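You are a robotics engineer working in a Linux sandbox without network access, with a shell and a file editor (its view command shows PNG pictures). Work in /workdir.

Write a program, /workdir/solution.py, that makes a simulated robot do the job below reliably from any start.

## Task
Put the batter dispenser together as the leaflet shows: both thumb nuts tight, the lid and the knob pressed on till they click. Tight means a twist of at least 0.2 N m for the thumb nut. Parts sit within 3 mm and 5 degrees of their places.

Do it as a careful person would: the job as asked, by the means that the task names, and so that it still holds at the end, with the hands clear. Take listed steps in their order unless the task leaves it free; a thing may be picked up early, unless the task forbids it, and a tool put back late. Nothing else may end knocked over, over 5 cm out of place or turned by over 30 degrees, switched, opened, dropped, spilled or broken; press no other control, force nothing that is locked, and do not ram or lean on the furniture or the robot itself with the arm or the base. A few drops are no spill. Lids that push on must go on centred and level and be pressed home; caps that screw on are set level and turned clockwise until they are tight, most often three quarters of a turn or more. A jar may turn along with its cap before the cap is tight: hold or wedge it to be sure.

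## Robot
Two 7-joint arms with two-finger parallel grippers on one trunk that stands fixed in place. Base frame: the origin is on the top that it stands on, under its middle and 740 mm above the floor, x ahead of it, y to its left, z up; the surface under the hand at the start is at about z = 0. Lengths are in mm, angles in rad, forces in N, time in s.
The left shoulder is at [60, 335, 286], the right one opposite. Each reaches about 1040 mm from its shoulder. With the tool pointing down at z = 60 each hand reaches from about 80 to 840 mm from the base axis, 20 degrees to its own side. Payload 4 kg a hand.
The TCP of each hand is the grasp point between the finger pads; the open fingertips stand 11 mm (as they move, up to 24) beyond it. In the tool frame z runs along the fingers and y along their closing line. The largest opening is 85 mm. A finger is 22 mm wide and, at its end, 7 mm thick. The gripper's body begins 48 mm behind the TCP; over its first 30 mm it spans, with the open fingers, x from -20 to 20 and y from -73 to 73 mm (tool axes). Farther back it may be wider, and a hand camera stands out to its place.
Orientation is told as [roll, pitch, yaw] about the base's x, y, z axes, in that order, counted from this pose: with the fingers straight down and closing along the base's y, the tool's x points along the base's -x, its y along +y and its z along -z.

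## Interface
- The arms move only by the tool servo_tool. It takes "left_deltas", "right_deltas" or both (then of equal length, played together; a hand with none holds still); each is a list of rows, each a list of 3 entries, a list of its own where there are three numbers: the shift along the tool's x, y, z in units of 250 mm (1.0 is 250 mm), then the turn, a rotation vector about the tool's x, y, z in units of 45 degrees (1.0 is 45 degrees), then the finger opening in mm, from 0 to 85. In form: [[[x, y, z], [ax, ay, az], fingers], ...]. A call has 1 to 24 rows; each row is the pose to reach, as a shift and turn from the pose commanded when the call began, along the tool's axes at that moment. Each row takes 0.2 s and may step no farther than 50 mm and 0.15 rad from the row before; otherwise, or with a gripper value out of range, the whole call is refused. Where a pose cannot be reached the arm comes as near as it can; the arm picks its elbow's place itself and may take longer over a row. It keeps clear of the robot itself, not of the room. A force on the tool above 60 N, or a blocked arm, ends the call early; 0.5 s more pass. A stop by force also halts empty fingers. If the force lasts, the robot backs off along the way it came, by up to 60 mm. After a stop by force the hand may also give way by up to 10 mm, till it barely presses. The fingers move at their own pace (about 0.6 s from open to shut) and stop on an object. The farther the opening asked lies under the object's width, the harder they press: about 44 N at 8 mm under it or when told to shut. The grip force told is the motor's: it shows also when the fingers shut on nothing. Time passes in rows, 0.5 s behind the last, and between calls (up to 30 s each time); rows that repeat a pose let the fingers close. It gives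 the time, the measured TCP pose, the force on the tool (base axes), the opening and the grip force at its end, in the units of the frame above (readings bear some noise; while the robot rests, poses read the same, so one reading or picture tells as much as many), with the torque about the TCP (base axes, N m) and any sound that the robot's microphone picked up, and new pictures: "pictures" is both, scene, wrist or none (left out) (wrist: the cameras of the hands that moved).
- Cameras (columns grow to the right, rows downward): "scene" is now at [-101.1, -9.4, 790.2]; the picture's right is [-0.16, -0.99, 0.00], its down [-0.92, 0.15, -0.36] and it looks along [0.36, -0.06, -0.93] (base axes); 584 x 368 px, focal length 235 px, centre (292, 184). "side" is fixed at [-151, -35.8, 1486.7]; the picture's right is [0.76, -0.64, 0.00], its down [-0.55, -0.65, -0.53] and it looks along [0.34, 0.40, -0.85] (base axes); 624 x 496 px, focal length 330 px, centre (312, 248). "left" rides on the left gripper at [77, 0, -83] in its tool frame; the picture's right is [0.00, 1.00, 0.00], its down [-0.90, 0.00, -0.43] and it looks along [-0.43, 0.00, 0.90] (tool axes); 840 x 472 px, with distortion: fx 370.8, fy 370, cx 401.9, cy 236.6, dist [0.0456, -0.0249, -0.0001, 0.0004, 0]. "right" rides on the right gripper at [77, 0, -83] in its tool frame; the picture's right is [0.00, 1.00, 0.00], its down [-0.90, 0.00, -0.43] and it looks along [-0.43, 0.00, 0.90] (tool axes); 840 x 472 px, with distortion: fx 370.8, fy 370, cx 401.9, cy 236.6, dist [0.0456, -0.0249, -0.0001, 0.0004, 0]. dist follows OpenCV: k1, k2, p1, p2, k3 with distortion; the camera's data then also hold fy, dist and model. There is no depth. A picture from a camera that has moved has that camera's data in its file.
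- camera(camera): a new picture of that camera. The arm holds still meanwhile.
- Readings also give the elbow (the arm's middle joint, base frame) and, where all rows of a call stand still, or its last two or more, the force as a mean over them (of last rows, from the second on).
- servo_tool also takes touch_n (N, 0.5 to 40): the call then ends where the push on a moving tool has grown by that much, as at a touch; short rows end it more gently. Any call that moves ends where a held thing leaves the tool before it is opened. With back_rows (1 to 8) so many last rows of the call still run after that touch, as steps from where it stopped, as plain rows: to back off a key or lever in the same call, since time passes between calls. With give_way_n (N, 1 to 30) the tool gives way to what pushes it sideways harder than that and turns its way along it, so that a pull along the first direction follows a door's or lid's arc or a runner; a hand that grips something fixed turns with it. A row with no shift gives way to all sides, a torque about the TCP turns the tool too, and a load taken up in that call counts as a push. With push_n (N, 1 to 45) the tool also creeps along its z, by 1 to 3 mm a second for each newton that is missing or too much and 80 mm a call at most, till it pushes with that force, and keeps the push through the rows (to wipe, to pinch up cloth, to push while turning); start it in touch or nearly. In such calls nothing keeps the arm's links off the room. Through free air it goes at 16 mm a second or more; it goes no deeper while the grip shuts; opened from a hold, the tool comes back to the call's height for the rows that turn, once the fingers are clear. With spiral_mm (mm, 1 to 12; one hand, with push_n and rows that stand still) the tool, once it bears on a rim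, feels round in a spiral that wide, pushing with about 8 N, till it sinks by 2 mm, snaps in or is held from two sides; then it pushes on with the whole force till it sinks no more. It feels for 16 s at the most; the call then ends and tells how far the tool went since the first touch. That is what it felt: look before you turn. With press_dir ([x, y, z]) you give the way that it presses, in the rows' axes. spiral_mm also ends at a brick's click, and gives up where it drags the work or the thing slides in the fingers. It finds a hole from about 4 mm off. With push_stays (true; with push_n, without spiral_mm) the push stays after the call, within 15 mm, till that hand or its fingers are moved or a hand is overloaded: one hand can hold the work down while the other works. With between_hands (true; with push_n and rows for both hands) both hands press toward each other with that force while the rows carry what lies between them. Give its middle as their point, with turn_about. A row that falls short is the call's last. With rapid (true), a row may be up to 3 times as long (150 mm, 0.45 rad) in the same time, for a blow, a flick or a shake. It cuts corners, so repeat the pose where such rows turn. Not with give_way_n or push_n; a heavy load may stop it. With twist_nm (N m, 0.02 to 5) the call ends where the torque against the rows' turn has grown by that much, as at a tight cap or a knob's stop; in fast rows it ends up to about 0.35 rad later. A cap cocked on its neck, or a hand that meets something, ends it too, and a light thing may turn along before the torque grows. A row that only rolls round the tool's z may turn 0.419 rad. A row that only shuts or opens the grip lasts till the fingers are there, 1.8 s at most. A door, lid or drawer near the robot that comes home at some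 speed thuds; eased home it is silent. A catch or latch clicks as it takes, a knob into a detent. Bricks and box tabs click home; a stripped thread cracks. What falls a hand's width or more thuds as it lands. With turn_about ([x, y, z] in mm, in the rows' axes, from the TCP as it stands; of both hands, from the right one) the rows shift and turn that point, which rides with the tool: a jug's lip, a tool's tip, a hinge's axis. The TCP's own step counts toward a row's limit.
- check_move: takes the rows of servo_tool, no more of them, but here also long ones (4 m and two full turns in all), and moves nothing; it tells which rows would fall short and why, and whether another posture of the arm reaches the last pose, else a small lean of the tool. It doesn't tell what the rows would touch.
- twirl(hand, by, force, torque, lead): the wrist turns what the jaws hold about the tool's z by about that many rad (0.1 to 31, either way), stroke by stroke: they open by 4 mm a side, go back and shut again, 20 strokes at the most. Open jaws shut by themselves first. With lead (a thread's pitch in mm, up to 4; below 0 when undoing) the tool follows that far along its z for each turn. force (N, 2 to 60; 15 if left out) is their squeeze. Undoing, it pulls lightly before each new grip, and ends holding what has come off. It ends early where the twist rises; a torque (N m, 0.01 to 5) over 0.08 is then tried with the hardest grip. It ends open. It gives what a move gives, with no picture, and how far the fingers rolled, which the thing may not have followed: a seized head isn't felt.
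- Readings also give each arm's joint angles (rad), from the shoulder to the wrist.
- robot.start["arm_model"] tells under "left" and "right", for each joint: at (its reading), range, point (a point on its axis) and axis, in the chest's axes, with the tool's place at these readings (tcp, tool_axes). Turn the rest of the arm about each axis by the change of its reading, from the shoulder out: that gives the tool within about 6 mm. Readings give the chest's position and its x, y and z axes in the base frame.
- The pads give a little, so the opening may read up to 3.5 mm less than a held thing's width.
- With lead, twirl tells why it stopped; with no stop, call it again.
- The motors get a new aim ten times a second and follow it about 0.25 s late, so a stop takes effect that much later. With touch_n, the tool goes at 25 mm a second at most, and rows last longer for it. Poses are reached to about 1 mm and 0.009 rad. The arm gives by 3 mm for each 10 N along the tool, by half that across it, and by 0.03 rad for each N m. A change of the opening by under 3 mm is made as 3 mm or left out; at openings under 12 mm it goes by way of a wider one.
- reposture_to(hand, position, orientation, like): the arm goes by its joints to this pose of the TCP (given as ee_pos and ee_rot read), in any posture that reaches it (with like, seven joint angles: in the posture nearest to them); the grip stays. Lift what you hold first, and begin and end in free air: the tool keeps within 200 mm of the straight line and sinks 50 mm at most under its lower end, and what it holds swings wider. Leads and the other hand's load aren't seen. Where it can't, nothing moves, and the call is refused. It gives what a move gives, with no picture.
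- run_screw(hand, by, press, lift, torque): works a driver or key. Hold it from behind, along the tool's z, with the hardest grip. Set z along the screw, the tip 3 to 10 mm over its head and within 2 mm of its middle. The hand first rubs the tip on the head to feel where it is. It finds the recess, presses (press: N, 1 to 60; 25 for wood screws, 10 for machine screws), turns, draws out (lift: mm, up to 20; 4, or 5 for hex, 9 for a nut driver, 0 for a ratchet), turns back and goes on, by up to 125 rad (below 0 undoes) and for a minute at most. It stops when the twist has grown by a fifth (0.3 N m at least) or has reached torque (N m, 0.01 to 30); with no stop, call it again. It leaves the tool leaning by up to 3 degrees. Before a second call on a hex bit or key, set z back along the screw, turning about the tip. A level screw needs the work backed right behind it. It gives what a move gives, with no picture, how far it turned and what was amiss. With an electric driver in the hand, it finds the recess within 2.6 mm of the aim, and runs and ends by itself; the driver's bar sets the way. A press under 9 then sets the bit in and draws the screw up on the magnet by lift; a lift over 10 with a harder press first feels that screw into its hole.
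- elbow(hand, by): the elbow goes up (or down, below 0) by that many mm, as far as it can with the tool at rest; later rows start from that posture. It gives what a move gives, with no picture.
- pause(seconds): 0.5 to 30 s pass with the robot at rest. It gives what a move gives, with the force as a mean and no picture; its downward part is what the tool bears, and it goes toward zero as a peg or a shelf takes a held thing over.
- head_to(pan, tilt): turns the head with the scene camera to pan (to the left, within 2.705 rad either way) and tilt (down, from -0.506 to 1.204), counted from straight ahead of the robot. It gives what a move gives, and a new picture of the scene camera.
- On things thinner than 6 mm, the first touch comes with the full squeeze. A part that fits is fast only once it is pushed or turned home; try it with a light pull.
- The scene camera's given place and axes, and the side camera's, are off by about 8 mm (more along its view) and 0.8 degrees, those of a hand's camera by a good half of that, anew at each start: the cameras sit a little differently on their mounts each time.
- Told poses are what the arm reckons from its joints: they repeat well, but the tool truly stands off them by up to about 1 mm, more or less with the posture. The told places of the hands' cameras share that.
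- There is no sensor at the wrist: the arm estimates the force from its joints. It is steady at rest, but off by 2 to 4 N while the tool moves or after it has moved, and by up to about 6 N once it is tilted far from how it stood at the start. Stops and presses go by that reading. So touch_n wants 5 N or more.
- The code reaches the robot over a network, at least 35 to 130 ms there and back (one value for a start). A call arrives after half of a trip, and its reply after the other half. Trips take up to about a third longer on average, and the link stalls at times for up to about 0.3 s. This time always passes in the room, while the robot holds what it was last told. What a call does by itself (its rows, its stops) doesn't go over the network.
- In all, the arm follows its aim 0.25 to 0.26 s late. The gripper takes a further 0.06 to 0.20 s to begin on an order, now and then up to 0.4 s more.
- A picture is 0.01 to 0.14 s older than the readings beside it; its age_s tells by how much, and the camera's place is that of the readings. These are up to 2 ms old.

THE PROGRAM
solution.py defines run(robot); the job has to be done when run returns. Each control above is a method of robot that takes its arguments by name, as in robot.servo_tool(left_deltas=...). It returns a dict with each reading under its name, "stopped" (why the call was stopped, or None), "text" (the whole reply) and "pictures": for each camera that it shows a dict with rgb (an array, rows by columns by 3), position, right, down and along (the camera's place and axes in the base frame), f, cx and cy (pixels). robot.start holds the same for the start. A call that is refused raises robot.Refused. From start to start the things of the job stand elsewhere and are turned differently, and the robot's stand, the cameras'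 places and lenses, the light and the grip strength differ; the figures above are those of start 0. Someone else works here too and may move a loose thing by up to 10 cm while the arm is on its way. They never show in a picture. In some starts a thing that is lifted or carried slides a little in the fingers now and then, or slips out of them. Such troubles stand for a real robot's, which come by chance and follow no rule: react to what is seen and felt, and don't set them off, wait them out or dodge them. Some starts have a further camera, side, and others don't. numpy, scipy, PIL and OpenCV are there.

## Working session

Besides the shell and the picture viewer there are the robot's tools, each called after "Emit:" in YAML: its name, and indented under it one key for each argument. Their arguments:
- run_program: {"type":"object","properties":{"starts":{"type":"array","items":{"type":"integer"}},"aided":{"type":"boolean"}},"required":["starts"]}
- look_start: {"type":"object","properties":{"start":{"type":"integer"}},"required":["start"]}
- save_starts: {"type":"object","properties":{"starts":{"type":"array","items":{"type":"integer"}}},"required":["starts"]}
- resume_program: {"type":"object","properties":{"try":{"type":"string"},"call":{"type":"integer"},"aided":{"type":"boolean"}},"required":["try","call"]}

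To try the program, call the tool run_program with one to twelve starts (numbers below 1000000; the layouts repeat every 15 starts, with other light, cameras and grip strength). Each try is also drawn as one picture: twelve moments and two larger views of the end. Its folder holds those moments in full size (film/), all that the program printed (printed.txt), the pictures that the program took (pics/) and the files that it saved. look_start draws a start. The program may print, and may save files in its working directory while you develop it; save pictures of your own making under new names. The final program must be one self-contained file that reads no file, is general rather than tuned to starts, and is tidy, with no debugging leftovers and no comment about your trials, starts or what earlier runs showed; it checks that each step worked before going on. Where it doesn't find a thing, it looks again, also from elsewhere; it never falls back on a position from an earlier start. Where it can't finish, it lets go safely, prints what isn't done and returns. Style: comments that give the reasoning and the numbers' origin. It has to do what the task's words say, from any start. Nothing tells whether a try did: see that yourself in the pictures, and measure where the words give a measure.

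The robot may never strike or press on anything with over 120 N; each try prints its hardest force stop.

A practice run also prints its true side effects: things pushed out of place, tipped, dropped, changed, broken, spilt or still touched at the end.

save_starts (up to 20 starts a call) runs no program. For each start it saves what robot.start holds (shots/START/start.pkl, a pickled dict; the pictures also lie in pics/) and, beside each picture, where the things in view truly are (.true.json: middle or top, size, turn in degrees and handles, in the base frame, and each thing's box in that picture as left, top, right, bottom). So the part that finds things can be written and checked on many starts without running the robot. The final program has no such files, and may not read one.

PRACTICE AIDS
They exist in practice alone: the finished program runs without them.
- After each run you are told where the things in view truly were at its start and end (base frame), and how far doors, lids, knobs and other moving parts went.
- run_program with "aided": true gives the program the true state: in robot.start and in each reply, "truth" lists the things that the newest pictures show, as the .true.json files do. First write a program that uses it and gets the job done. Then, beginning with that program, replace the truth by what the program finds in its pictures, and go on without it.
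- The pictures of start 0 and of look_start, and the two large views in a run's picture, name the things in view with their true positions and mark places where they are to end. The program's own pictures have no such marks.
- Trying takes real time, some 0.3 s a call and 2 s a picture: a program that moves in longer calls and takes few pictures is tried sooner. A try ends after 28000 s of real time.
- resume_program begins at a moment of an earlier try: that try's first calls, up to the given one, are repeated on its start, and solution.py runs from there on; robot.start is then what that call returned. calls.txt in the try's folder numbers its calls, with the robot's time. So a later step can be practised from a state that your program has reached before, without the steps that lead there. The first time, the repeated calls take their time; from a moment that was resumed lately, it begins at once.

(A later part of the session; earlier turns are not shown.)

```bash
cd /workdir && cat src/45_plan.py src/50_bench.py
```

```text
# ---------------------------------------------------------------- planning

class Grip(NamedTuple):
    """How a part is taken. The fingers close along the y axis of one of the places."""
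    tips: float  # height of the fingertips over the part's bottom
    width: float  # opening that the fingers read on it
    opening: float  # on the way in
    ask: float = 0.0  # opening asked for to hold it; only soft parts get less than a full squeeze
    places: tuple = (Pose(),)
    lean: float = 1.1  # the most that the tool may lean when it sets the part in (rad)


GRIPS = {
    "tray": Grip(6, 57, 72, places=(Pose(), at(-25), at(25))),
    "grid": Grip(15.5, 18.8, 33, places=(at(43), at(-43))),
    "bridge": Grip(-4, 54, 70, places=(Pose(), at(z=5))),
    "nut": Grip(5, 25.5, 40, lean=0.0),
    "nozzle": Grip(41, 28, 44),
    "ring": Grip(1.5, 40.5, 56, ask=39.5, lean=0.1),
    "hopper": Grip(80, 5.3, 24, places=(at(y=41.6), at(y=-41.6))),
    "strainer": Grip(13, 18.7, 34),
    "rod": Grip(112, 7.3, 28),
    "spring": Grip(14, 14.7, 30, ask=11),
    "lid": Grip(14, 29.7, 46),
    "knob": Grip(12, 27.3, 42),
}
LEANS = (0.0, 0.09, 0.2, 0.35, 0.55, 0.8, 1.03, 2.1, 2.35, 2.6)
RELEASE = 9.0  # mm by which the fingers open to let go
FAR = 40.0  # clearances beyond this are all alike


class Plan(NamedTuple):
    """Who moves a part and how: the tool's pose in the part's frame, and by how much that
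    frame is turned about its own axis at either end."""
    arm: Arm
    hold: Pose
    take_turn: float
    put_turn: float
    score: float


def holds_on(grip, lean, bites):
    """The tool's poses on a part at this lean to either side, the preferred ones first.

    The fingertips reach a bite (mm) past the place's axis, and keep above the grip's height.
    """
    holds = []
    for place in grip.places:
        for bite in bites:
            for axes in [tool_axes(0, sign * lean) for sign in ((1, -1) if lean else (1,))]:
                contact = UP * (grip.tips + 11 * abs(np.sin(lean)) + 8 * abs(np.cos(lean)))
                back = finger_reach(grip.width) - bite
                holds.append(place * Pose(contact - back * axes[:, 2], axes))
    return holds


def limb(start, end, radius):
    return Round(radius, -radius, np.linalg.norm(end - start) + radius, place=toward(start, end))


def room(arm, joints, things, gap=None):
    """The clearance (mm) at these joint angles: as the hand is, or empty and open by gap."""
    if joints is None:
        return -np.inf
    elbow, wrist, tool = arm.links(joints)
    # Points with the berth that each needs: the hand's body is known less well than the fingers,
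    # and the arm's links are 50 mm thick.
    groups = [(tool.outer(finger_shape(round(gap or arm.gap)).skin(7)), 0),
              (tool.outer(HAND_BODY.skin(16)), 8),
              (np.linspace(elbow, wrist, 10), 60),
              (np.linspace(elbow, (elbow + arm.shoulder) / 2, 6), 60)]
    if arm.load and not gap:
        groups.append(((tool * arm.carry).outer(arm.load.shape.skin(8)), 0))
    points = np.vstack([group for group, _ in groups])
    berth = np.concatenate([np.full(len(group), extra) for group, extra in groups])
    if (points[:, 2] - berth).min() < -1:
        return -np.inf
    least = FAR
    for thing in things:
        near = np.linalg.norm(points - thing.middle, axis=1) < thing.shape.radius + berth + least
        if near.any():
            # The robot's own parts are only roughly measured, so room to them counts half.
            weight = 0.5 if thing.name == "robot" else 1.0
            least = min(least, weight * (thing.distance(points[near]) - berth[near]).min())
    return least


def best_turn(arm, name, pose, hold, gap, things, lift):
    """The turn of the part's frame that leaves the hand most room to come down on it by lift.

    Returns a score, which is below zero if there is no such turn, and the turn.
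    """
    best = (-1.0, 0.0)
    for spin in np.arange(0, 2 * np.pi, np.pi if name in OBLONG else np.pi / 12):
        tool = pose * at(yaw=spin) * hold
        joints = arm.posture(tool)
        if joints is None or tool.R[2, 2] > -0.45:
            continue
        # A wrist in mid range and a bent elbow leave freedom for looking and correcting.
        ease = 3 - 0.5 * abs(joints[6]) - 3 * ramp(joints[3], 0.7, 0.3)
        clear = 20.0
        for height in np.linspace(0, lift, 5):
            clear = min(clear, room(arm, arm.posture(tool.raised(height)), things, gap))
            if clear < 1 or clear + ease < best[0]:
                break
        else:
            best = (clear + ease, spin)
    return best


def way_is_clear(arm, stops, things, margin):
    """Whether the arm gets through these joint angles, going evenly from each to the next."""
    for start, end in zip(stops, stops[1:]):
        for joints in np.linspace(start, end, int(np.abs(end - start).max() / 0.07) + 3)[1:]:
            if room(arm, joints, things) < margin:
                return False
    return True


def lifted(arm, tool, height, draw):
    """The tool brought up to this height, and drawn toward a spot well ahead of the shoulder:
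    by the share draw, or as far as it takes to be in reach."""
    tool = tool.raised(max(0, height - tool.p[2]))
    ahead = arm.station(-0.3, 420, tool.p[2])
    for share in np.linspace(draw, 1, 16):
        pose = tool.shifted(share * (ahead.p - tool.p))
        if arm.posture(pose) is not None:
            return pose
    return ahead


def route(arm, goal, things, lowest):
    """Joint angles that lead to the goal: up, across at the lowest clear height, and down."""
    ends = min(room(arm, joints, things) for joints in (arm.joints, arm.posture(goal)))
    for margin in (min(25, ends - 3), min(10, ends / 2), min(1, ends - 1)):
        for height in np.arange(lowest, 520, 40) if margin > min(0, ends - 2) else ():
            for draw in (0, 0.3, 1):
                tools = [lifted(arm, arm.tool, height, draw), lifted(arm, goal, height, draw), goal]
                stops = [arm.joints] + [arm.posture(tool) for tool in tools]
                if all(s is not None for s in stops) and way_is_clear(arm, stops, things, margin):
                    return stops
    raise Trouble(f"no clear way for the {arm.side} arm")


# ---------------------------------------------------------------- the robot at its table

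# Till the things on the table are known, all the room up to the leaflet's height is taken.
UNKNOWN = Thing("unknown", Pose(), Shape(Box(3000, 3000, 0, 290)))
BODY = Thing("robot", Pose(), TRUNK)
SURVEY_HEIGHT = 370.0
ROD_X = 45.0  # where the rod stands along its block
SURE = 0.42  # true fits find a support of 0.5 to 0.9, false ones mostly far less
# Things whose edges are crisp and whose heights are sure, to measure the cameras by.
LANDMARKS = ("stand", "block", "hopper", "lid", "bridge", "strainer", "tray", "grid", "ring")


class Bench:
    """Both arms, what is known to stand on the table, and the ways of getting about and looking."""

    def __init__(self, robot):
        self.robot = robot
        self.arms = [Arm(robot, "left"), Arm(robot, "right")]
        self.things = [UNKNOWN]
        self.table = None
        self.busy = None  # the arm that is out of its parking place
        self.tuned = []  # the arms whose cameras have been measured closely

    def others(self, *skipped):
        """All things but these and what is being carried."""
        skipped += tuple(arm.load for arm in self.arms)
        return [thing for thing in self.things if thing not in skipped]

    def obstacles(self, arm, *skipped):
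        """What the arm has to keep off, given that the other arm is parked."""
        other = self.arms[1 - self.arms.index(arm)]
        elbow, wrist, tool = other.links(other.posture(self.parking(other)))
        limbs = Shape(limb(other.shoulder, elbow, 55), limb(elbow, wrist, 55),
                      limb(wrist, tool.p, 80))
        return self.others(*skipped) + [BODY, Thing("robot", Pose(), limbs)]

    @staticmethod
    def parking(arm):
        return arm.station(1.3, 390, 380)

    def use(self, arm):
        """Only one arm is over the table at a time."""
        if self.busy not in (None, arm):
            self.travel(self.busy, self.parking(self.busy))
        self.busy = arm

    def travel(self, arm, goal):
        """Cross the table above the loose things, since someone may have moved them."""
        tallest = max([0] + [thing.top for thing in self.others() if thing.loose])
        bottom = arm.tool.p[2] - 24
        if arm.load:
            bottom = min(bottom, arm.load.pose.outer(arm.load.shape.corners)[:, 2].min())
        lowest = tallest + 15 + arm.tool.p[2] - bottom
        if apart(arm.tool, goal) < 130:
            lowest = min(arm.tool.p[2], goal.p[2])
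        stops = route(arm, goal, self.obstacles(arm), lowest)
        for start, end in zip(stops, stops[1:]):
            # Wide swings go in pieces, as each has to keep near its own straight line.
            for joints in np.linspace(start, end, int(abs(end[0] - start[0]) / 1.2) + 2)[1:]:
                if np.abs(joints - arm.joints).max() > 0.02:
                    arm.swing_to(joints)

    def open_up(self):
        """Lift both hands over the leaflet's height and park them, which clears the head's view."""
        for arm in self.arms:
            arm.line_to(arm.tool.raised(max(0, SURVEY_HEIGHT - arm.tool.p[2])))
        for arm in sorted(self.arms, key=lambda arm: -arm.tool.p[1] * arm.mirror):
            self.travel(arm, self.parking(arm))
        self.table = table_outline(View(self.robot.head_to(pan=0.0, tilt=1.2)["pictures"]["scene"]))

    def survey(self, area, twist=0.0):
        """Hand-camera views from above that show each spot of the area at least twice.

        twist (rad) turns all the stations, so that a second survey looks from elsewhere.
        """
        cells = grid_of(*[np.arange(low, high, 30.0)
                          for low, high in zip(area.min(0), area.max(0))], [0.0])
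        cells = cells[(inside(area, cells) > 0) & (inside(self.table, cells) > 0)]
        options = []
        for arm in self.arms:
            obstacles = self.obstacles(arm)
            for swing in np.arange(-1.9, 1.4, 0.3) + twist:
                for radius, lean in ((300, 0.3), (450, 0), (540, 0.3), (700, 0.7)):
                    tool = arm.station(swing, radius, SURVEY_HEIGHT + 30 * lean, lean)
                    if room(arm, arm.posture(tool), obstacles) > 25:
                        options.append((arm, swing, tool, self.coverage(tool, cells)))
        wanted, chosen = np.full(len(cells), 2), []
        while options:
            gains = [wanted[covered].sum() for *_, covered in options]
            if max(gains) < min(20, len(cells) / 4):
                break
            chosen.append(options.pop(np.argmax(gains)))
            wanted = np.maximum(wanted - chosen[-1][3], 0)
        views = []
        for arm, _, tool, _ in sorted(chosen, key=lambda c: (c[0] is not self.busy, c[0].side, -c[1])):
            self.use(arm)
            self.travel(arm, tool)
            views.append(View(arm.picture(), arm))
        return views

    def coverage(self, tool, cells):
        """Which cells the hand camera has from this pose: near, and above the fingers' image."""
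        camera = tool * CAMERA
        x, y, z = camera.inner(cells).T
        covered = ((np.abs(x) < 0.9 * z) & (y > -0.52 * z) & (y < 0.15 * z)
                   & (np.linalg.norm(cells - camera.p, axis=1) < 620))
        blinds = [thing for thing in self.things if thing.name == "leaflet"]
        covered[covered] = in_sight(camera.p, cells[covered], blinds + [BODY])
        return covered

    def named(self, name):
        return [thing for thing in self.things if thing.name == name]

    def discover(self, name, views, area):
        """Add the named thing, as the views show it in area, to the known ones."""
        others = [thing for thing in self.others() if thing is not UNKNOWN]
        if name == "rod":
            # The rod is too thin to show from above; it stands in the block's narrow hole.
            rods = [Thing(name, block.pose * at(ROD_X)) for block in self.named("block")]
            sure, pose = max([(judge(rod, views, others, 8), rod.pose) for rod in rods], default=(0, None))
        else:
            rest = at(z=14 if name == "bridge" else 0)
            sure, pose = find(name, [rest], views, self.table, area, others)
        if sure < SURE:
            return None
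        self.things.append(Thing(name, pose))
        if name == "bridge":
            self.things.insert(0, Thing("rest", pose.raised(-14)))
        return self.things[-1]

    def take_stock(self):
        """Find everything. Large things come first: what they cover is left out for the rest."""
        missing = ["stand", "leaflet", "block", "hopper", "lid", "bridge", "strainer", "tray",
                   "grid", "nozzle", "ring", "knob", "nut", "nut", "rod", "spring"]
        views = []
        for twist in (0.0, 0.15, 0.07):
            views += self.survey(self.table, twist)
            missing = [name for name in missing if not self.discover(name, views, self.table)]
            known = [thing for thing in self.things if thing is not UNKNOWN]
            calibrate(self.arms, [thing for thing in known if thing.name in LANDMARKS], views,
                      known, (8, 8, 6, 6, 4, 4, 3, 2, 2))
            for thing in known:
                if thing.name not in LANDMARKS + ("rest",):
                    judge(thing, views, self.others(thing, UNKNOWN), 6)
            if not missing:
                break
        if "leaflet" in missing or "stand" in missing:
            raise Trouble(f"not found: {', '.join(missing)}")
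        self.things.remove(UNKNOWN)

    def tune_camera(self, arm):
        """Find the camera's mount closely, from pictures of the stand with the hand rolled round.

        A roll leaves the arm's own errors as they are, so all disagreement is the mount's.
        """
        stand, views = self.named("stand")[0], []
        obstacles = self.obstacles(arm)
        way = heading(stand.pose.p - arm.shoulder) + np.pi
        self.use(arm)
        for roll, rise in ((-2.3, 0), (-0.8, 0), (0.8, 0), (2.3, 0), (1.6, 110), (-1.6, 110)):
            tools = [Pose(stand.pose.p + UP * (stand.top + 70 + rise + extra), tool_axes(way + roll))
                     for extra in (0, 50, 100)]
            tools = [tool for tool in tools if room(arm, arm.posture(tool), obstacles) > 20]
            if tools:
                self.travel(arm, tools[0])
                views.append(View(arm.picture(), arm))
        calibrate([arm], [thing for thing in self.things if thing.name in LANDMARKS and thing.loose],
                  views, self.things, (6, 6, 4, 4, 3, 3, 2, 2, 2))
        self.tuned.append(arm)
```

```bash
cd /workdir && cat src/60_job.py
```

```text
# ---------------------------------------------------------------- the job

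class Step(NamedTuple):
    """One picture of the leaflet. Heights are of the part's bottom over the base's bottom."""
    part: str
    base: str  # what the part goes into or onto
    seat: float  # where it comes to rest
    entry: float  # where the two can first touch
    x: float = 0.0


STEPS = (
    Step("tray", "stand", 15.7, 18.5),
    Step("grid", "tray", 4, 18),
    Step("bridge", "stand", 78, 94.6),
    Step("nut", "stand", 93.5, 94.6, -STUD_X),
    Step("nut", "stand", 93.5, 94.6, STUD_X),
    Step("nozzle", "bridge", -18, 8),
    Step("ring", "nozzle", 36, 60),
    Step("hopper", "nozzle", 44, 60),
    Step("strainer", "hopper", 50, 100),
    Step("rod", "strainer", -48, 28),
    Step("spring", "rod", 79.5, 144),
    Step("lid", "hopper", 93, 100),
    Step("knob", "rod", 132, 144),
)
TOUCH = 7.0  # N: safely above the 4 N by which the force reading errs in motion
NUT_HOME = 86.0  # a tight nut stands on the bridge
NUT_TWIST = 0.3  # N m: half as much again as the 0.2 that counts as tight
THREAD_PITCH = 1.25  # mm: a nut sinks 7.5 mm in six turns
# Where else to try when a part stands on the rim of its seat, in mm.
FEELERS = ((0, 0), (0, 0), (0.7, 0), (-0.7, 0), (0, 0.7), (0, -0.7), (1.4, 0), (-1.4, 0))


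class Job(Bench):
    """Builds the dispenser, one step of the leaflet after the other."""

    def __init__(self, robot):
        super().__init__(robot)
        self.built = []
        self.lost = {}  # where each part that went missing was last known

    def seat_of(self, step, height=None):
        base = self.named(step.base)[0]
        return base.pose * at(step.x, 0, step.seat if height is None else height)

    def clear_height(self, step):
        """The height, counted as in the step, at which a part passes over all that is built."""
        top = max(thing.top for thing in self.built + self.named("stand"))
        return top + 15 - self.named(step.base)[0].pose.p[2]

    # -------- choosing

    def plan(self, part, seat, rise, most_lean=np.pi):
        """The best way to carry the part to seat, coming down on that by rise; None if none."""
        grip, best = GRIPS[part.name], (-np.inf, None)
        # A part that lies on its side leaves the fingers less depth.
        bites = (8,) if part.pose.tilt < 0.2 else (8, 3, -2)
        for lean in (lean for lean in LEANS if lean <= most_lean):
            for arm in self.arms:
                things = self.obstacles(arm, part)
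                for rank, hold in enumerate(holds_on(grip, lean, bites)):
                    take = best_turn(arm, part.name, part.pose, hold, grip.opening, things, 70)
                    if take[0] < 0:
                        continue
                    put = best_turn(arm, part.name, seat, hold, grip.width + RELEASE, things, rise)
                    # Room at the part counts most, as the neighbours' places are less sure.
                    score = (min(take[0], 12) + 0.3 * (take[0] + put[0]) - 14 * lean - 0.5 * rank
                             + 2 * (arm is self.busy))
                    if put[0] >= 0 and score > best[0]:
                        best = (score, Plan(arm, hold, take[1], put[1], take[0]))
            if best[0] > 22 - 14 * lean:
                break
        return best[1]

    def free_spots(self, part, rest=Pose()):
        """Bare spots on the table, those on the way from the part to the stand first."""
        stand = self.named("stand")[0]
        spots = grid_of(*[np.arange(low, high, 25.0)
                          for low, high in zip(self.table.min(0), self.table.max(0))], [5.0])
        berth = np.hypot(*rest.outer(part.shape.corners)[:, :2].T).max() + 30
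        free = inside(self.table, spots) > berth + 20
        for thing in self.others(part) + [BODY]:
            free &= thing.distance(spots) > berth
        spots = [at(x, y, 0, part.pose.yaw) * rest for x, y, _ in spots[free]]
        return sorted(spots, key=lambda spot: 2 * apart(spot, stand.pose) + apart(spot, part.pose))

    # -------- looking

    def look_round(self, arm, tool, back):
        """Pictures from either side of the pose, drawn back so that the camera looks straight
        down past the fingers and their load. Two sides also tell the height of what they show."""
        obstacles, views = self.obstacles(arm), []
        for side in (1, -1):
            options = [tool.shifted(about_z(tool.yaw) @ (along, side * across, rise))
                       for rise in (0, 30, 60) for along, across in ((back, 55), (0, 55), (back, 20))]
            for pose in options + [tool]:
                if room(arm, arm.posture(pose), obstacles) > (8 if pose is not tool else 0):
                    self.travel(arm, pose)
                    views.append(View(arm.picture(), arm))
                    break
        if not views:
            raise Trouble("no room to look")
        return views

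    def still_there(self, thing, views):
        """Fit a thing that stands on the table. Returns False if it has been moved."""
        before, others = thing.pose, self.others(thing)
        spin = 0 if is_round(thing.name, thing.pose) else 0.08
        support = fit(thing, views, others, (8, 8, 1, 0, 0, spin))
        if support < SURE:
            thing.pose = before
            self.forget(thing)
            raise Trouble(f"the {thing.name} isn't where it was")
        return apart(before, thing.pose) < 8

    def check_load(self, arm, view):
        """Measure how the part sits in the fingers."""
        part = arm.load
        support = fit(part, [view], [], (2, 1, 0.7, 0.004, 0.01, 0 if part.name not in OBLONG else 0.01),
                      arm.tool.R)
        if support < 0.3:
            raise Slipped("it isn't seen in the fingers")
        arm.hold(part)

    # -------- handling

    def take(self, part, plan):
        """Pick the part up. Returns False, with empty hands, if it has been moved meanwhile."""
        arm, grip = plan.arm, GRIPS[part.name]
        part.pose = part.pose * at(yaw=plan.take_turn)
        # From this height over its grip the fingers pass over the part.
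        hover = max(part.top - (part.pose * plan.hold).outer((0, 0, 24))[2] + 15, 35)
        self.use(arm)
        arm.jaws(grip.opening)
        views = self.look_round(arm, (part.pose * plan.hold).raised(hover + 30), 20)
        if not self.still_there(part, views):
            return False
        self.travel(arm, (part.pose * plan.hold).raised(hover + 30))
        arm.settle_at((part.pose * plan.hold).raised(hover))
        if not self.still_there(part, views + [View(arm.picture(), arm)]):
            return False
        arm.settle_at((part.pose * plan.hold).raised(hover))
        arm.settle_at(part.pose * plan.hold, step=5, touch_n=10)
        arm.jaws(grip.ask)
        if abs(arm.gap - grip.width) > 3:
            raise Trouble(f"the fingers missed the {part.name}")
        # The fingers have drawn the part into their middle.
        part.pose = part.pose.shifted(arm.tool.R[:, 1] * (arm.tool.R[:, 1] @ (
            arm.tool.p - (part.pose * plan.hold).p)))
        arm.hold(part)
        arm.line_to(arm.tool.raised(45), step=10)
        self.check_load(arm, View(arm.picture(), arm))
        return True

    def let_go(self, arm):
        """Open the fingers and draw them off the part."""
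        part, arm.load = arm.load, None
        arm.jaws(GRIPS[part.name].width + RELEASE)
        tips = arm.tool.outer((0, 0, 24))[2] - 8
        top = max([part.top] + [t.top for t in self.others() if apart(t.pose, part.pose) < 60])
        arm.line_to(arm.tool.raised(max(top + 12 - tips, 15)), step=10)

    def put_down(self, arm, spot):
        """Stand the load on the table."""
        self.travel(arm, arm.tool_for(spot.raised(50)))
        self.check_load(arm, View(arm.picture(), arm))
        arm.settle_at(arm.tool_for(spot.raised(15)))
        arm.line_to(arm.tool_for(spot.raised(-2)), step=2, touch_n=TOUCH)
        part = arm.load
        self.let_go(arm)
        part.pose = spot

    def bring_nearer(self, part, step):
        """Move a part that no grip takes straight to its seat: stand it where one does, or, if
        it is upside down, lay it on its side first."""
        rise = self.clear_height(step) - step.seat
        for rest in rests_of(part.name):
            for spot in self.free_spots(part, rest)[:60:4] if rest.tilt < max(part.pose.tilt - 0.5, 0.1) else ():
                start, part.pose = part.pose, spot
                onward = rest.tilt > 0.1 or self.plan(part, self.seat_of(step), rise, 0.0)
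                part.pose = start
                plan = onward and self.plan(part, spot, 50)
                if plan:
                    if self.take(part, plan):
                        self.put_down(plan.arm, spot * at(yaw=plan.put_turn))
                    return
        raise Trouble(f"no grip reaches the {part.name}")

    def fetch(self, step):
        """Get the step's part into a hand that can set it in. Returns the plan."""
        for _ in range(5):
            loose = [thing for thing in self.named(step.part) if thing.loose]
            if not loose:
                self.hunt(step.part)
                continue
            part = min(loose, key=lambda thing: apart(thing.pose, self.seat_of(step)))
            rise = self.clear_height(step) - step.seat
            plan = self.plan(part, self.seat_of(step), rise, GRIPS[part.name].lean)
            if not plan:
                self.bring_nearer(part, step)
                continue
            if plan.arm not in self.tuned:
                self.tune_camera(plan.arm)
            if self.take(part, plan):
                return plan
        raise Trouble(f"the {step.part} couldn't be picked up")

    def hunt(self, name):
        """Find a part that has been dropped or moved: near its last place, then anywhere."""
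        near, views = self.lost.get(name, self.named("stand")[0].middle), []
        rests = rests_of(name) + [at(z=14)] * (name == "bridge")
        for twist, area in ((0.0, disc(near, 170)), (0.15, disc(near, 300)), (0.07, self.table)):
            views += self.survey(area, twist)
            sure, pose = find(name, rests, views, self.table, area, self.others())
            if sure >= SURE:
                self.things.append(Thing(name, pose))
                return
        raise Trouble(f"the {name} isn't to be found")

    def forget(self, thing):
        self.lost[thing.name] = thing.middle
        self.things.remove(thing)

    def sight_base(self, step, views):
        """Measure where the step's base stands."""
        base = self.named(step.base)[0]
        before = base.pose
        spin = 0.03 if base.name in OBLONG else 0
        tilt = 0.04 if base.name == "rod" else 0
        support = fit(base, views, self.others(base), (4, 4, 1, tilt, tilt, spin))
        if support < 0.3:
            base.pose = before
            raise Trouble(f"the {base.name} isn't where it was")

    def set_in(self, step, plan):
        """Lower the held part into its seat, lined up by the pictures and checked by the depth."""
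        arm, part = plan.arm, plan.arm.load

        def tool_at(height, feeler=(0, 0)):
            pose = self.seat_of(step, height) * at(yaw=plan.put_turn)
            return arm.tool_for(pose.shifted(about_z(arm.tool.yaw) @ (*feeler, 0)))

        def height():
            return self.seat_of(step, 0).inner(part.pose.p)[2]

        views = self.look_round(arm, tool_at(self.clear_height(step)), 40)
        self.check_load(arm, views[-1])
        self.sight_base(step, views)
        self.travel(arm, tool_at(self.clear_height(step)))
        arm.settle_at(tool_at(self.clear_height(step)))
        for feeler in FEELERS:
            arm.settle_at(tool_at(step.entry + 5), step=5, touch_n=10)
            view = View(arm.picture(), arm)
            self.check_load(arm, view)
            self.sight_base(step, views + [view])
            arm.settle_at(tool_at(step.entry + 4, feeler))
            if arm.line_to(tool_at(step.entry - 4, feeler), step=1.5, touch_n=TOUCH):
                arm.line_to(tool_at(step.seat - 3), step=3, touch_n=TOUCH)
            # The ring's rubber drags on the spigot, and the lid and the knob stand on their catches.
            slack = {"ring": 18, "lid": 4.5, "knob": 5}.get(part.name, 2)
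            if height() < step.seat + slack:
                return
        raise Trouble(f"the {part.name} doesn't go in")

    def tighten(self, step, arm):
        """Run the nut down its stud till the twist tells that it is tight."""
        nut, carry, arm.load = arm.load, arm.carry, None
        for _ in range(8):
            arm.read(self.robot.twirl(hand=arm.side, by=31.0, force=15, torque=NUT_TWIST,
                                      lead=THREAD_PITCH))
            if arm.stopped:
                break
        arm.asked = arm.gap
        height = self.seat_of(step, 0).inner((arm.tool * carry).p)[2]
        nut.pose = self.seat_of(step, NUT_HOME)
        arm.hold(nut)
        if "torque asked" not in (arm.stopped or "") or height > NUT_HOME + 2.5:
            self.let_go(arm)
            raise Trouble("the nut didn't come tight")

    def press(self, arm):
        """Push the held part down, harder each time, till it clicks."""
        for _ in range(3):
            if "snap" in arm.text:
                return
            arm.line_to(arm.tool.raised(-10), step=1.5, touch_n=11)
        if "snap" not in arm.text:
            raise Trouble(f"the {arm.load.name} didn't click")

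    def push_ring_home(self, step, arm):
        """Push the ring down its spigot with the fingertips, which just pass the spigot."""
        gap = 31.0
        arm.jaws(gap)

        def tool_at(height):
            return Pose(self.seat_of(step, height + 8 + finger_reach(gap)).p, tool_axes(arm.tool.yaw))

        arm.settle_at(tool_at(step.entry + 2))
        arm.line_to(tool_at(step.seat - 3), step=2, touch_n=12)
        arm.line_to(tool_at(step.entry + 10), step=10)

    def check_seated(self, step, part, arm):
        """See that the part stands in its seat."""
        seat = self.seat_of(step, NUT_HOME if part.name == "nut" else None)
        part.pose = seat
        views = self.look_round(arm, arm.tool.raised(15), 20)
        spin = 0.04 if part.name in OBLONG else 0
        support = fit(part, views, self.others(part), (3, 3, 3, 0.03, 0.03, spin))
        off = seat.inner(part.pose.p)
        if support < 0.3 or np.hypot(*off[:2]) > 3.5 or abs(off[2]) > 3:
            raise Trouble(f"the {part.name} isn't seated")
        if part.name != "rod":
            part.pose = at(*part.pose.p[:2], seat.p[2], part.pose.yaw)

    def do(self, step):
        plan = self.fetch(step)
        arm, part = plan.arm, plan.arm.load
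        self.set_in(step, plan)
        if part.name == "nut":
            self.tighten(step, arm)
        elif part.name in ("lid", "knob"):
            self.press(arm)
        self.let_go(arm)
        if part.name == "ring":
            self.push_ring_home(step, arm)
        self.check_seated(step, part, arm)
        part.loose = False
        self.built.append(part)

    def recover(self, trouble):
        """After trouble, get the hand empty and clear, so that the step can begin anew."""
        arm = self.busy
        if arm.load and isinstance(trouble, Slipped):
            self.forget(arm.load)
            arm.load = None
        if not arm.load:
            arm.jaws(max(arm.gap + RELEASE, 30))
        arm.line_to(arm.tool.raised(50), step=10)
        if arm.load:
            for spot in self.free_spots(arm.load):
                spin = best_turn(arm, arm.load.name, spot, arm.carry.inverse(), arm.gap + RELEASE,
                                 self.obstacles(arm), 50)
                if spin[0] > 5:
                    return self.put_down(arm, spot * at(yaw=spin[1]))

    def persevere(self, step):
        """Do the step, beginning anew after each trouble."""
        trouble = None
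        for _ in range(6):
            try:
                if trouble:
                    print(f"{step.part}: {trouble}; trying again")
                    self.recover(trouble)
                return self.do(step)
            except Trouble as error:
                trouble = error
        raise trouble
```

```bash
cd /workdir && for f in lib.py rec.py main.py resume.py d.sh show.py sub.py dry.py dry.sh kin.py layouts.py survey.py mont.py build.sh; do echo "#### $f"; cat dev/$f; done; ls runs runs/013_start0 | head -60
```

```text
#### lib.py
import pickle,glob,sys,time,types
def load(*names):
    return ''.join(open(f).read() for f in sorted(glob.glob('/workdir/src/*.py')) if not names or f.split('/')[-1][:2] in names)
exec(load())
np.set_printoptions(suppress=True,precision=2,linewidth=200)
NAMES={'dispenser stand':'stand','drip tray':'tray','drip grid':'grid','bridge plate':'bridge','nozzle':'nozzle','seal ring':'ring','hopper':'hopper','strainer':'strainer','valve rod':'rod','spring':'spring','thumb nut':'nut','hopper lid':'lid','lift knob':'knob','leaflet':'leaflet','drying block':'block','wooden rest':'rest'}
class FakeRobot:
    Refused=Exception
    def __init__(s,start): s.start=start
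def fake_arm(read,side,mount):
    read=dict(read); read.setdefault('text',''); read.setdefault('stopped',None)
    a=Arm(FakeRobot(read),side); a.mount=mount; return a
def entry_view(e,mounts):
    p=dict(e['pic'])
    if 'png' in p: p['rgb']=cv2.imdecode(p['png'],1)
    v=View(p,fake_arm(e['read'],e['cam'],mounts[e['cam']]) if e['cam'] in('left','right') else None); v.entry=e; v.rgb=p['rgb']; return v
def newmounts(): return {'left':np.zeros(6),'right':np.zeros(6)}
def log(run): return pickle.load(open(glob.glob(f'/workdir/runs/{run}*/log.pkl')[0],'rb'))
def true_things(truth):
    out=[]
    for t in truth or []:
        if t['name'] in NAMES and t['tilt']<3:
            out.append(Thing(NAMES[t['name']],at(t['centre'][0],t['centre'][1],t['foot_top_z'][0],np.radians(t['yaw']))))
    return out
def shot_views(n):
    import json
    s=pickle.load(open(f'/workdir/shots/{n}/start.pkl','rb')); out=[]
    for cam in('left','right','scene'):
        d=json.load(open(f'/workdir/shots/{n}/pics/000_{cam}.true.json')); d=d if isinstance(d,list) else d['things']
        out.append(entry_view(dict(pic=s['pictures'][cam],cam=cam,read=s,truth=d),newmounts()))
    return out
def draw(v,things,sc=2,c=None,half=None,mask=True,hidden=()):
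    im=np.clip((v.tone**2-8)[...,::-1]*1.25,0,255).astype(np.uint8)
    if mask:
        cs,_=cv2.findContours((v.free>0.5).astype(np.uint8),cv2.RETR_LIST,cv2.CHAIN_APPROX_NONE); cv2.drawContours(im,cs,-1,(255,0,255),1)
    im=cv2.resize(im,None,fx=sc,fy=sc,interpolation=cv2.INTER_CUBIC)
    for t in things:
        P,T=t.shape.edges(t.pose.inner(v.camera.p),max(1.5,np.linalg.norm(t.middle-v.camera.p)/80)); P=t.pose.outer(P); P=P[v.shows(P,list(things)+list(hidden))]
        for u in v.project(P): cv2.circle(im,tuple(np.round((u+.5)*sc-.5).astype(int)),1,(0,255,255),-1)
    if c is not None:
        u=v.project(np.array(c,float))*sc; im=cv2.getRectSubPix(im,(2*half,2*half),(float(u[0]),float(u[1])))
    return im
def sheet(ims,cols,f='/workdir/pics/m.png'):
    h=max(i.shape[0] for i in ims); w=max(i.shape[1] for i in ims)
    ims=[cv2.copyMakeBorder(i,0,h-i.shape[0],0,w-i.shape[1],0) for i in ims]
    while len(ims)%cols: ims.append(ims[0]*0)
    cv2.imwrite(f,np.vstack([np.hstack(ims[r:r+cols]) for r in range(0,len(ims),cols)]))
def refine(views,poses,make,x0,others=lambda v:[],reaches=(3,3,2,2,2,2),prior=0.3):
    x=np.array(x0,float)
    for w in reaches:
        A=np.eye(len(x))*prior; b=prior*(np.array(x0)-x)
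        for v,po in zip(views,poses):
            t=Thing('x',po,make(x)); e=Edges(v,t,others(v))
            if e.share<0.2: continue
            eye=po.inner(v.camera.p); sp=max(4*e.pixel,t.shape.radius/40); P=t.shape.edges(eye,sp)[0]
            idx=np.array([np.abs(P-q).sum(1).argmin() for q in e.points]); miss,wt=e.peaks(w); J=[]
            for k in range(len(x)):
                for eps in(1e-4,-1e-4):
                    y=x.copy(); y[k]+=eps; Q=make(y).edges(eye,sp)[0]
                    if len(Q)==len(P): break
                J.append((((Q-P)[idx]@po.R.T)*e.by_thing[:,:3]).sum(1)/eps if len(Q)==len(P) else 0*miss)
            J=np.array(J).T; A+=J.T*wt@J; b+=J.T@(wt*miss)
        x+=np.linalg.solve(A,b)
    return x
#### rec.py


# ---- development recorder
import pickle, time, traceback, sys, base64
DIAG=open('diag.txt','w')
def diag(*a): print(*a,file=DIAG,flush=True)
TRUE_NAMES={'dispenser stand':'stand','drip tray':'tray','drip grid':'grid','bridge plate':'bridge','nozzle':'nozzle','seal ring':'ring','hopper':'hopper','strainer':'strainer','valve rod':'rod','spring':'spring','thumb nut':'nut','hopper lid':'lid','lift knob':'knob','leaflet':'leaflet','drying block':'block','wooden rest':'rest'}
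class Recorder:
    def __init__(s, robot):
        s._r=robot; s.start=robot.start; s.Refused=robot.Refused; s.log=[]; s.n=0; s.last=dict(robot.start); s.truth=[]; s.tag=''
    def __getattr__(s,name):
        f=getattr(s._r,name)
        def call(**kw):
            s.n+=1
            d=f(**kw)
            if d.get('pictures'): s.truth=d.get('truth') or []
            s.last.update({k:v for k,v in d.items() if k not in('pictures','truth')})
            side='left' if 'left_deltas' in kw or kw.get('hand')=='left' else 'right'
            for l in d['text'].split('\n'):
                if not l.startswith(('t:','left_','right_','chest','head pan','left joints','right joints','truth')) and l.strip():
                    diag('   [%d] NOTE'%s.n,l.split('; the commanded')[0][:200],'| z',d[side+'_ee_pos'][2],'F',d[side+'_contact_force'],'M',d[side+'_moment'],'gap',d[side+'_finger_gap'])
            for cam,p in (d.get('pictures') or {}).items():
                q=dict(p); q['png']=cv2.imencode('.png',q.pop('rgb'))[1]
                job=s.__dict__.get('job')
                s.log.append(dict(n=s.n,cam=cam,pic=q,truth=d.get('truth'),tag=s.tag,state=job and state_of(job),read={k:v for k,v in s.last.items() if k not in('pictures','text','arm_model','truth')}))
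            return d
        return call
    def save(s): pickle.dump(s.log,open('log.pkl','wb'))
def state_of(job):
    T=[t for t in job.things if t is not UNKNOWN]
    return dict(things=[(t.name,t.pose.p.tolist(),t.pose.R.tolist(),t.loose) for t in T],built=[T.index(t) for t in job.built if t in T],table=None if job.table is None else job.table.tolist(),
        mounts={a.side:a.mount.tolist() for a in job.arms},tuned=[a.side for a in job.tuned],busy=job.busy and job.busy.side,load={a.side:T.index(a.load) for a in job.arms if a.load in T})
def restore(job,st):
    job.things=[]
    for n,p,R,l in st['things']:
        job.things.append(Thing(n,Pose(p,R))); job.things[-1].loose=l
    job.built=[job.things[i] for i in st['built']]; job.table=np.array(st['table'])
    for a in job.arms:
        a.mount[:]=st['mounts'][a.side]
        if a.side in st['tuned']: job.tuned.append(a)
        if a.side==st['busy']: job.busy=a
#### main.py
RESUME=None
def versus(thing):
    T=[t for t in REC.truth if TRUE_NAMES.get(t['name'])==thing.name]
    if not T: return ''
    t=min(T,key=lambda t:np.linalg.norm(thing.middle-t['centre']))
    return 'err %s%s'%(np.round(thing.middle-t['centre'],1),' truetilt %s'%t['tilt'] if t['tilt'] else '')
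_fit=fit
def fit(thing,views,others,spread,axes=np.eye(3)):
    before=thing.pose; m=thing.middle; s=_fit(thing,views,others,spread,axes); caller=sys._getframe(1).f_code.co_name
    if caller!='judge':
        diag('   [%d] %s %s x%d sup %.2f moved %s %s at %s tilt %.1f %s'%(REC.n,caller,thing.name,len(views),s,np.round((thing.middle-m)@axes,1),np.round(np.degrees(rotvec_of(thing.pose.R@before.R.T))@axes,1),np.round(thing.pose.p,1),np.degrees(thing.pose.tilt),versus(thing)))
    return s
_find=find
def find(name,*a,**k):
    o=_find(name,*a,**k); diag('   [%d] find'%REC.n,name,round(o[0],2),o[1] and np.round(o[1].p),o[1] and round(np.degrees(o[1].tilt))); return o
def traced(cls,name,after=None):
    f=getattr(cls,name)
    def g(self,*a,**k):
        REC.tag=name
        try: o=f(self,*a,**k)
        except Trouble as e: diag('   [%d] %s raised %s: %s'%(REC.n,name,type(e).__name__,e)); raise
        if after: after(self,o,*a)
        return o
    setattr(cls,name,g)
traced(Job,'take',lambda s,o,part,plan:diag('   [%d] took'%REC.n,part.name,o,plan.arm.side,'lean',round(np.degrees(np.arccos(-plan.hold.R[2,2]))),'score',round(plan.score),'gap',plan.arm.gap,'squeeze',plan.arm.squeeze))
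traced(Job,'tune_camera',lambda s,o,arm:diag('   mount',arm.side,np.round(arm.mount[:3],2),np.round(arm.mount[3:]*1000,1)))
traced(Job,'take_stock',lambda s,o:[diag('   mount',a.side,np.round(a.mount[:3],2),np.round(a.mount[3:]*1000,1)) for a in s.arms])
traced(Job,'set_in',lambda s,o,step,plan:diag('   [%d] set in, over seat by'%REC.n,np.round(s.seat_of(step).inner(plan.arm.load.pose.p),1)))
for n in('fetch','tighten','press','check_seated','hunt','recover'): traced(Job,n)
_do=Job.do
def do(self,step):
    diag('== step',STEPS.index(step),step.part,'call',REC.n,'t',round(REC.last['t']),'real',round(time.time()-T0))
    if not any(a.load for a in self.arms): pickle.dump((STEPS.index(step),state_of(self)),open('ck_%d.pkl'%REC.n,'wb'))
    return _do(self,step)
Job.do=do
def run(robot):
    global REC,T0
    REC=Recorder(robot); T0=time.time(); np.set_printoptions(suppress=True,precision=2,linewidth=200)
    job=REC.job=Job(REC); first=0
    try:
        if RESUME:
            first,st,REC.n=RESUME; restore(job,st)
        else:
            job.open_up(); job.take_stock()
        for step in STEPS[first:]: job.persevere(step)
        job.travel(job.busy,job.parking(job.busy))
        print('ALL DONE')
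    except Exception as e:
        diag(traceback.format_exc()); print('FAILED after',len(job.built),repr(e))
    print('real',round(time.time()-T0),'cpu',round(time.process_time())); REC.save()
#### resume.py
import sys,pickle,glob,subprocess
run,n=sys.argv[1],int(sys.argv[2])
first,st=pickle.load(open(glob.glob(f'/workdir/runs/{run}*/ck_{n}.pkl')[0],'rb'))
subprocess.run('sh /workdir/dev/build.sh dev/rec.py dev/main.py',shell=True)
open('/workdir/solution.py','a').write(f'\nRESUME={(first,st,n)!r}\n')
#### d.sh
# d.sh run from-pattern [lines]
cat /workdir/runs/$1*/diag.txt | sed -n "/$2/,\$p" | grep -v '^ *File\|^ *[~^]\+$\|^    [a-z]\|strokes:' | sed 's/  */ /g; s/the force on the tool changed by as much as was asked/touch/; s/stopped in row \([0-9]*\) ([a-z]* hand)/r\1/; s/\[ /[/g; s/-0\. /0 /g; s/\. / /g; s/\.\]/]/g; s/ M \[[^]]*\]//' | cut -c1-170 | head -${3:-60}
#### show.py
# show.py run n1 n2 ... : the logged pictures of those calls, with the program's model of that moment drawn in
exec(open('/workdir/dev/lib.py').read())
L=log(sys.argv[1]); ims=[]; sc=float(__import__('os').environ.get('SC',.75))
for k,e in enumerate(L):
    if str(e['n']) in sys.argv[2:]:
        st=e['state']; v=entry_view(e,{k:np.array(m) for k,m in st['mounts'].items()})
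        T=[Thing(n,Pose(p,R)) for n,p,R,l in st['things']]
        im=draw(v,T if not __import__('os').environ.get('RAW') else [],1 if sc<=1 else 2,mask=False); f=sc if sc<=1 else sc/2; im=cv2.resize(im,None,fx=f,fy=f,interpolation=cv2.INTER_AREA); cv2.putText(im,str(e['n']),(5,20),0,.6,(0,0,255),2); ims.append(im)
sheet(ims,min(len(ims),int(1900/840/sc)))
#### sub.py
def sub(f,a,b):
    import glob
    f=glob.glob(f'/workdir/src/{f}*')[0] if f[0].isdigit() else f
    s=open(f).read(); assert s.count(a)>=1,(f,a); open(f,'w').write(s.replace(a,b))
def between(f,a,b,new):
    "replace from marker a up to (not including) marker b"
    import glob
    f=glob.glob(f'/workdir/src/{f}*')[0] if f[0].isdigit() else f
    s=open(f).read(); i=s.index(a); j=s.index(b,i) if b else len(s); open(f,'w').write(s[:i]+new+s[j:])
#### dry.py
exec(open('/workdir/dev/lib.py').read()); exec(open('/workdir/dev/kin.py').read())
src=open('/workdir/dev/layouts.py').read().split('\n',1)[1].split("if __name__")[0]; exec(src)
View=lambda *a:None
def full_layout(n):
    T=layout(n); N=[t.name for t in T]; g=lambda k:T[N.index(k)]
    if 'rest' not in N: T.append(Thing('rest',g('bridge').pose.raised(-14)))
    if 'block' not in N: T.append(Thing('block',g('rod').pose*at(-45)))
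    if 'leaflet' not in N: T.append(Thing('leaflet',at(172,52,0,np.radians(89))))
    if 'spring' not in N: T.append(Thing('spring',g('block').pose*at(-30,-80)))
    return T
class Dry(Job):
    def still_there(s,t,v): return True
    def check_load(s,a,v): pass
    def sight_base(s,a,v): pass
    def tighten(s,a,b): pass
    def press(s,a): pass
    def take(s,part,plan):
        s.note.append('%s:%s%s%s'%(part.name[:3],plan.arm.side[0],round(np.degrees(np.arccos(-plan.hold.R[2,2]))) or '','(%d)'%plan.score if plan.score<12 else '')); s.robot.width=GRIPS[part.name].width
        return super().take(part,plan)
    def let_go(s,a): s.robot.width=0; super().let_go(a)
def fit(*a,**k): return 1
def calibrate(*a): pass
class K2(Kin):
    width=0
    def servo_tool(s,**kw):
        d=super().servo_tool(**kw); k='left' if 'left_deltas' in kw else 'right'
        if not s.d[k+'_finger_gap']>s.width: d[k+'_finger_gap']=s.d[k+'_finger_gap']=s.width
        return d
for n in map(int,sys.argv[1:]):
    r=K2(n); b=Dry(r); b.note=[]; t=time.time()
    table_outline=lambda v:disc(np.array([380,0.]),600)
    b.open_up(); b.things=full_layout(n)
    for st in STEPS:
        try: b.do(st)
        except Trouble as e:
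            b.note.append('FAIL %s %s'%(st.part,e)); break
    print(n,' '.join(b.note),r.swings,round(r.path),'%.0fs'%(time.time()-t),flush=True)
#### dry.sh
cd /workdir; (OMP_NUM_THREADS=1 python dev/dry.py 0 1 2 3 4 5 6 7 > /tmp/a.txt 2>&1 & OMP_NUM_THREADS=1 python dev/dry.py 8 9 10 11 12 13 14 > /tmp/b.txt 2>&1; wait); cat /tmp/a.txt /tmp/b.txt | cut -c1-260
#### kin.py
# kinematic stand-in for the robot, for checking the planner without pictures
from scipy.optimize import least_squares
class Kin:
    class Refused(Exception): pass
    def __init__(s,n):
        s.start=pickle.load(open(f'/workdir/shots/{n}/start.pkl','rb')); s.d={k:v for k,v in s.start.items() if k.startswith(('left_','right_'))}
        s.d.update(text='',stopped=None); s.m={k:Arm(s,k) for k in('left','right')}; s.swings=0; s.path=0
    def put(s,k,q,tool):
        s.path+=np.linalg.norm(tool.p-s.d[k+'_ee_pos'])
        s.d[k+'_joint angles']=q; s.d[k+'_ee_pos']=tool.p; s.d[k+'_ee_rot']=Rotation.from_matrix(tool.R@FINGERS_DOWN).as_euler('xyz'); return dict(s.d,pictures={k:None,'scene':None})
    def reposture_to(s,hand,position,orientation,like):
        s.swings+=1; q=np.array(like); return s.put(hand,q,s.m[hand].links(q)[2])
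    def servo_tool(s,**kw):
        k='left' if 'left_deltas' in kw else 'right'; a=s.m[k]; a.read(s.d); r=kw[k+'_deltas'][-1]
        tool=a.tool*Pose(np.array(r[0])*250,turn(np.array(r[1])*np.pi/4)); q=a.posture(tool); s.d[k+'_finger_gap']=r[2]
        if q is None or abs(a.joints[2])>.05:
            f=lambda q:np.r_[a.links(q)[2].p-tool.p,300*rotvec_of(a.links(q)[2].R@tool.R.T),q-a.joints]
            o=least_squares(f,a.joints); q=o.x
            if abs(a.joints[2])<=.05: print('   !! line off the planned range',k,tool.p,q)
        return s.put(k,q,tool)
    def head_to(s,**kw): return dict(pictures={'scene':None})
#### layouts.py
exec(open('/workdir/dev/lib.py').read())
import json
def layout(n):
    seen={}
    for f in glob.glob(f'/workdir/shots/{n}/pics/*.true.json'):
        d=json.load(open(f)); d=d if isinstance(d,list) else d['things']
        for t in d: seen[(t['name'],tuple(t['centre']))]=t
    return true_things(list(seen.values()))
if __name__=='__main__':
    ims=[]
    for n in range(15):
        im=np.full((330,380,3),255,np.uint8)
        px=lambda p:np.int32(np.c_[190-p[:,1]/4.4,260-p[:,0]/4.4])
        T=layout(n)
        for t in T+[Thing('t',Pose(),TRUNK)]:
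            for s in t.shape.solids:
                cv2.polylines(im,[cv2.convexHull(px((t.pose*s.place).outer(s.corners())))],True,(0,0,0) if t.name!='t' else (0,0,255),1)
            if t.name not in('t','rest'): cv2.putText(im,t.name[:3],tuple(px(t.middle[None])[0]+(3,-3)),0,0.33,(200,0,0))
        cv2.putText(im,f'{n} ({len(T)})',(5,15),0,0.5,(0,0,0)); im[-1]=0; im[:,-1]=0
        ims.append(im)
    sheet(ims,5)
#### survey.py
def run(robot):
    r=Recorder(robot); np.set_printoptions(suppress=True,precision=2,linewidth=200)
    try:
        b=Bench(r)
        b.open_up(); t=time.time()
        V=b.survey(b.table); print(len(V),'views',[v.arm.side[0] for v in V].count('l'),'left; t',r.last['t'],'real',round(time.time()-t))
    except Exception: traceback.print_exc()
    r.save()
#### mont.py
import sys,cv2,numpy as np,os
# mont.py out cols scale files...
out,cols,sc=sys.argv[1],int(sys.argv[2]),float(sys.argv[3])
ims=[]
for f in sys.argv[4:]:
    i=cv2.resize(cv2.imread(f),None,fx=sc,fy=sc,interpolation=cv2.INTER_AREA if sc<1 else cv2.INTER_CUBIC)
    cv2.putText(i,'/'.join(f.split('/')[-3::2])[-34:],(3,14),0,0.5,(0,255,255),1); ims.append(i)
h=max(i.shape[0] for i in ims); w=max(i.shape[1] for i in ims)
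ims=[cv2.copyMakeBorder(i,0,h-i.shape[0],0,w-i.shape[1],0) for i in ims]
while len(ims)%cols: ims.append(ims[0]*0)
cv2.imwrite(out,np.vstack([np.hstack(ims[r:r+cols]) for r in range(0,len(ims),cols)]))
#### build.sh
cd /workdir; cat src/*.py "$@" > solution.py; python -c "import ast;ast.parse(open('solution.py').read())"
runs:
002_start0
003_start0
004_start0
005_start0
006_start0
007_start0
008_start0
009_start0
010_start0
010_start10
011_start1
011_start2
012_start0
013_start0
013_start1

runs/013_start0:
calls.txt
ck_179.pkl
ck_273.pkl
ck_325.pkl
ck_364.pkl
ck_405.pkl
ck_461.pkl
ck_522.pkl
ck_573.pkl
ck_599.pkl
ck_690.pkl
ck_776.pkl
ck_867.pkl
diag.txt
film
film.png
log.pkl
pics
printed.txt
solution.py
```

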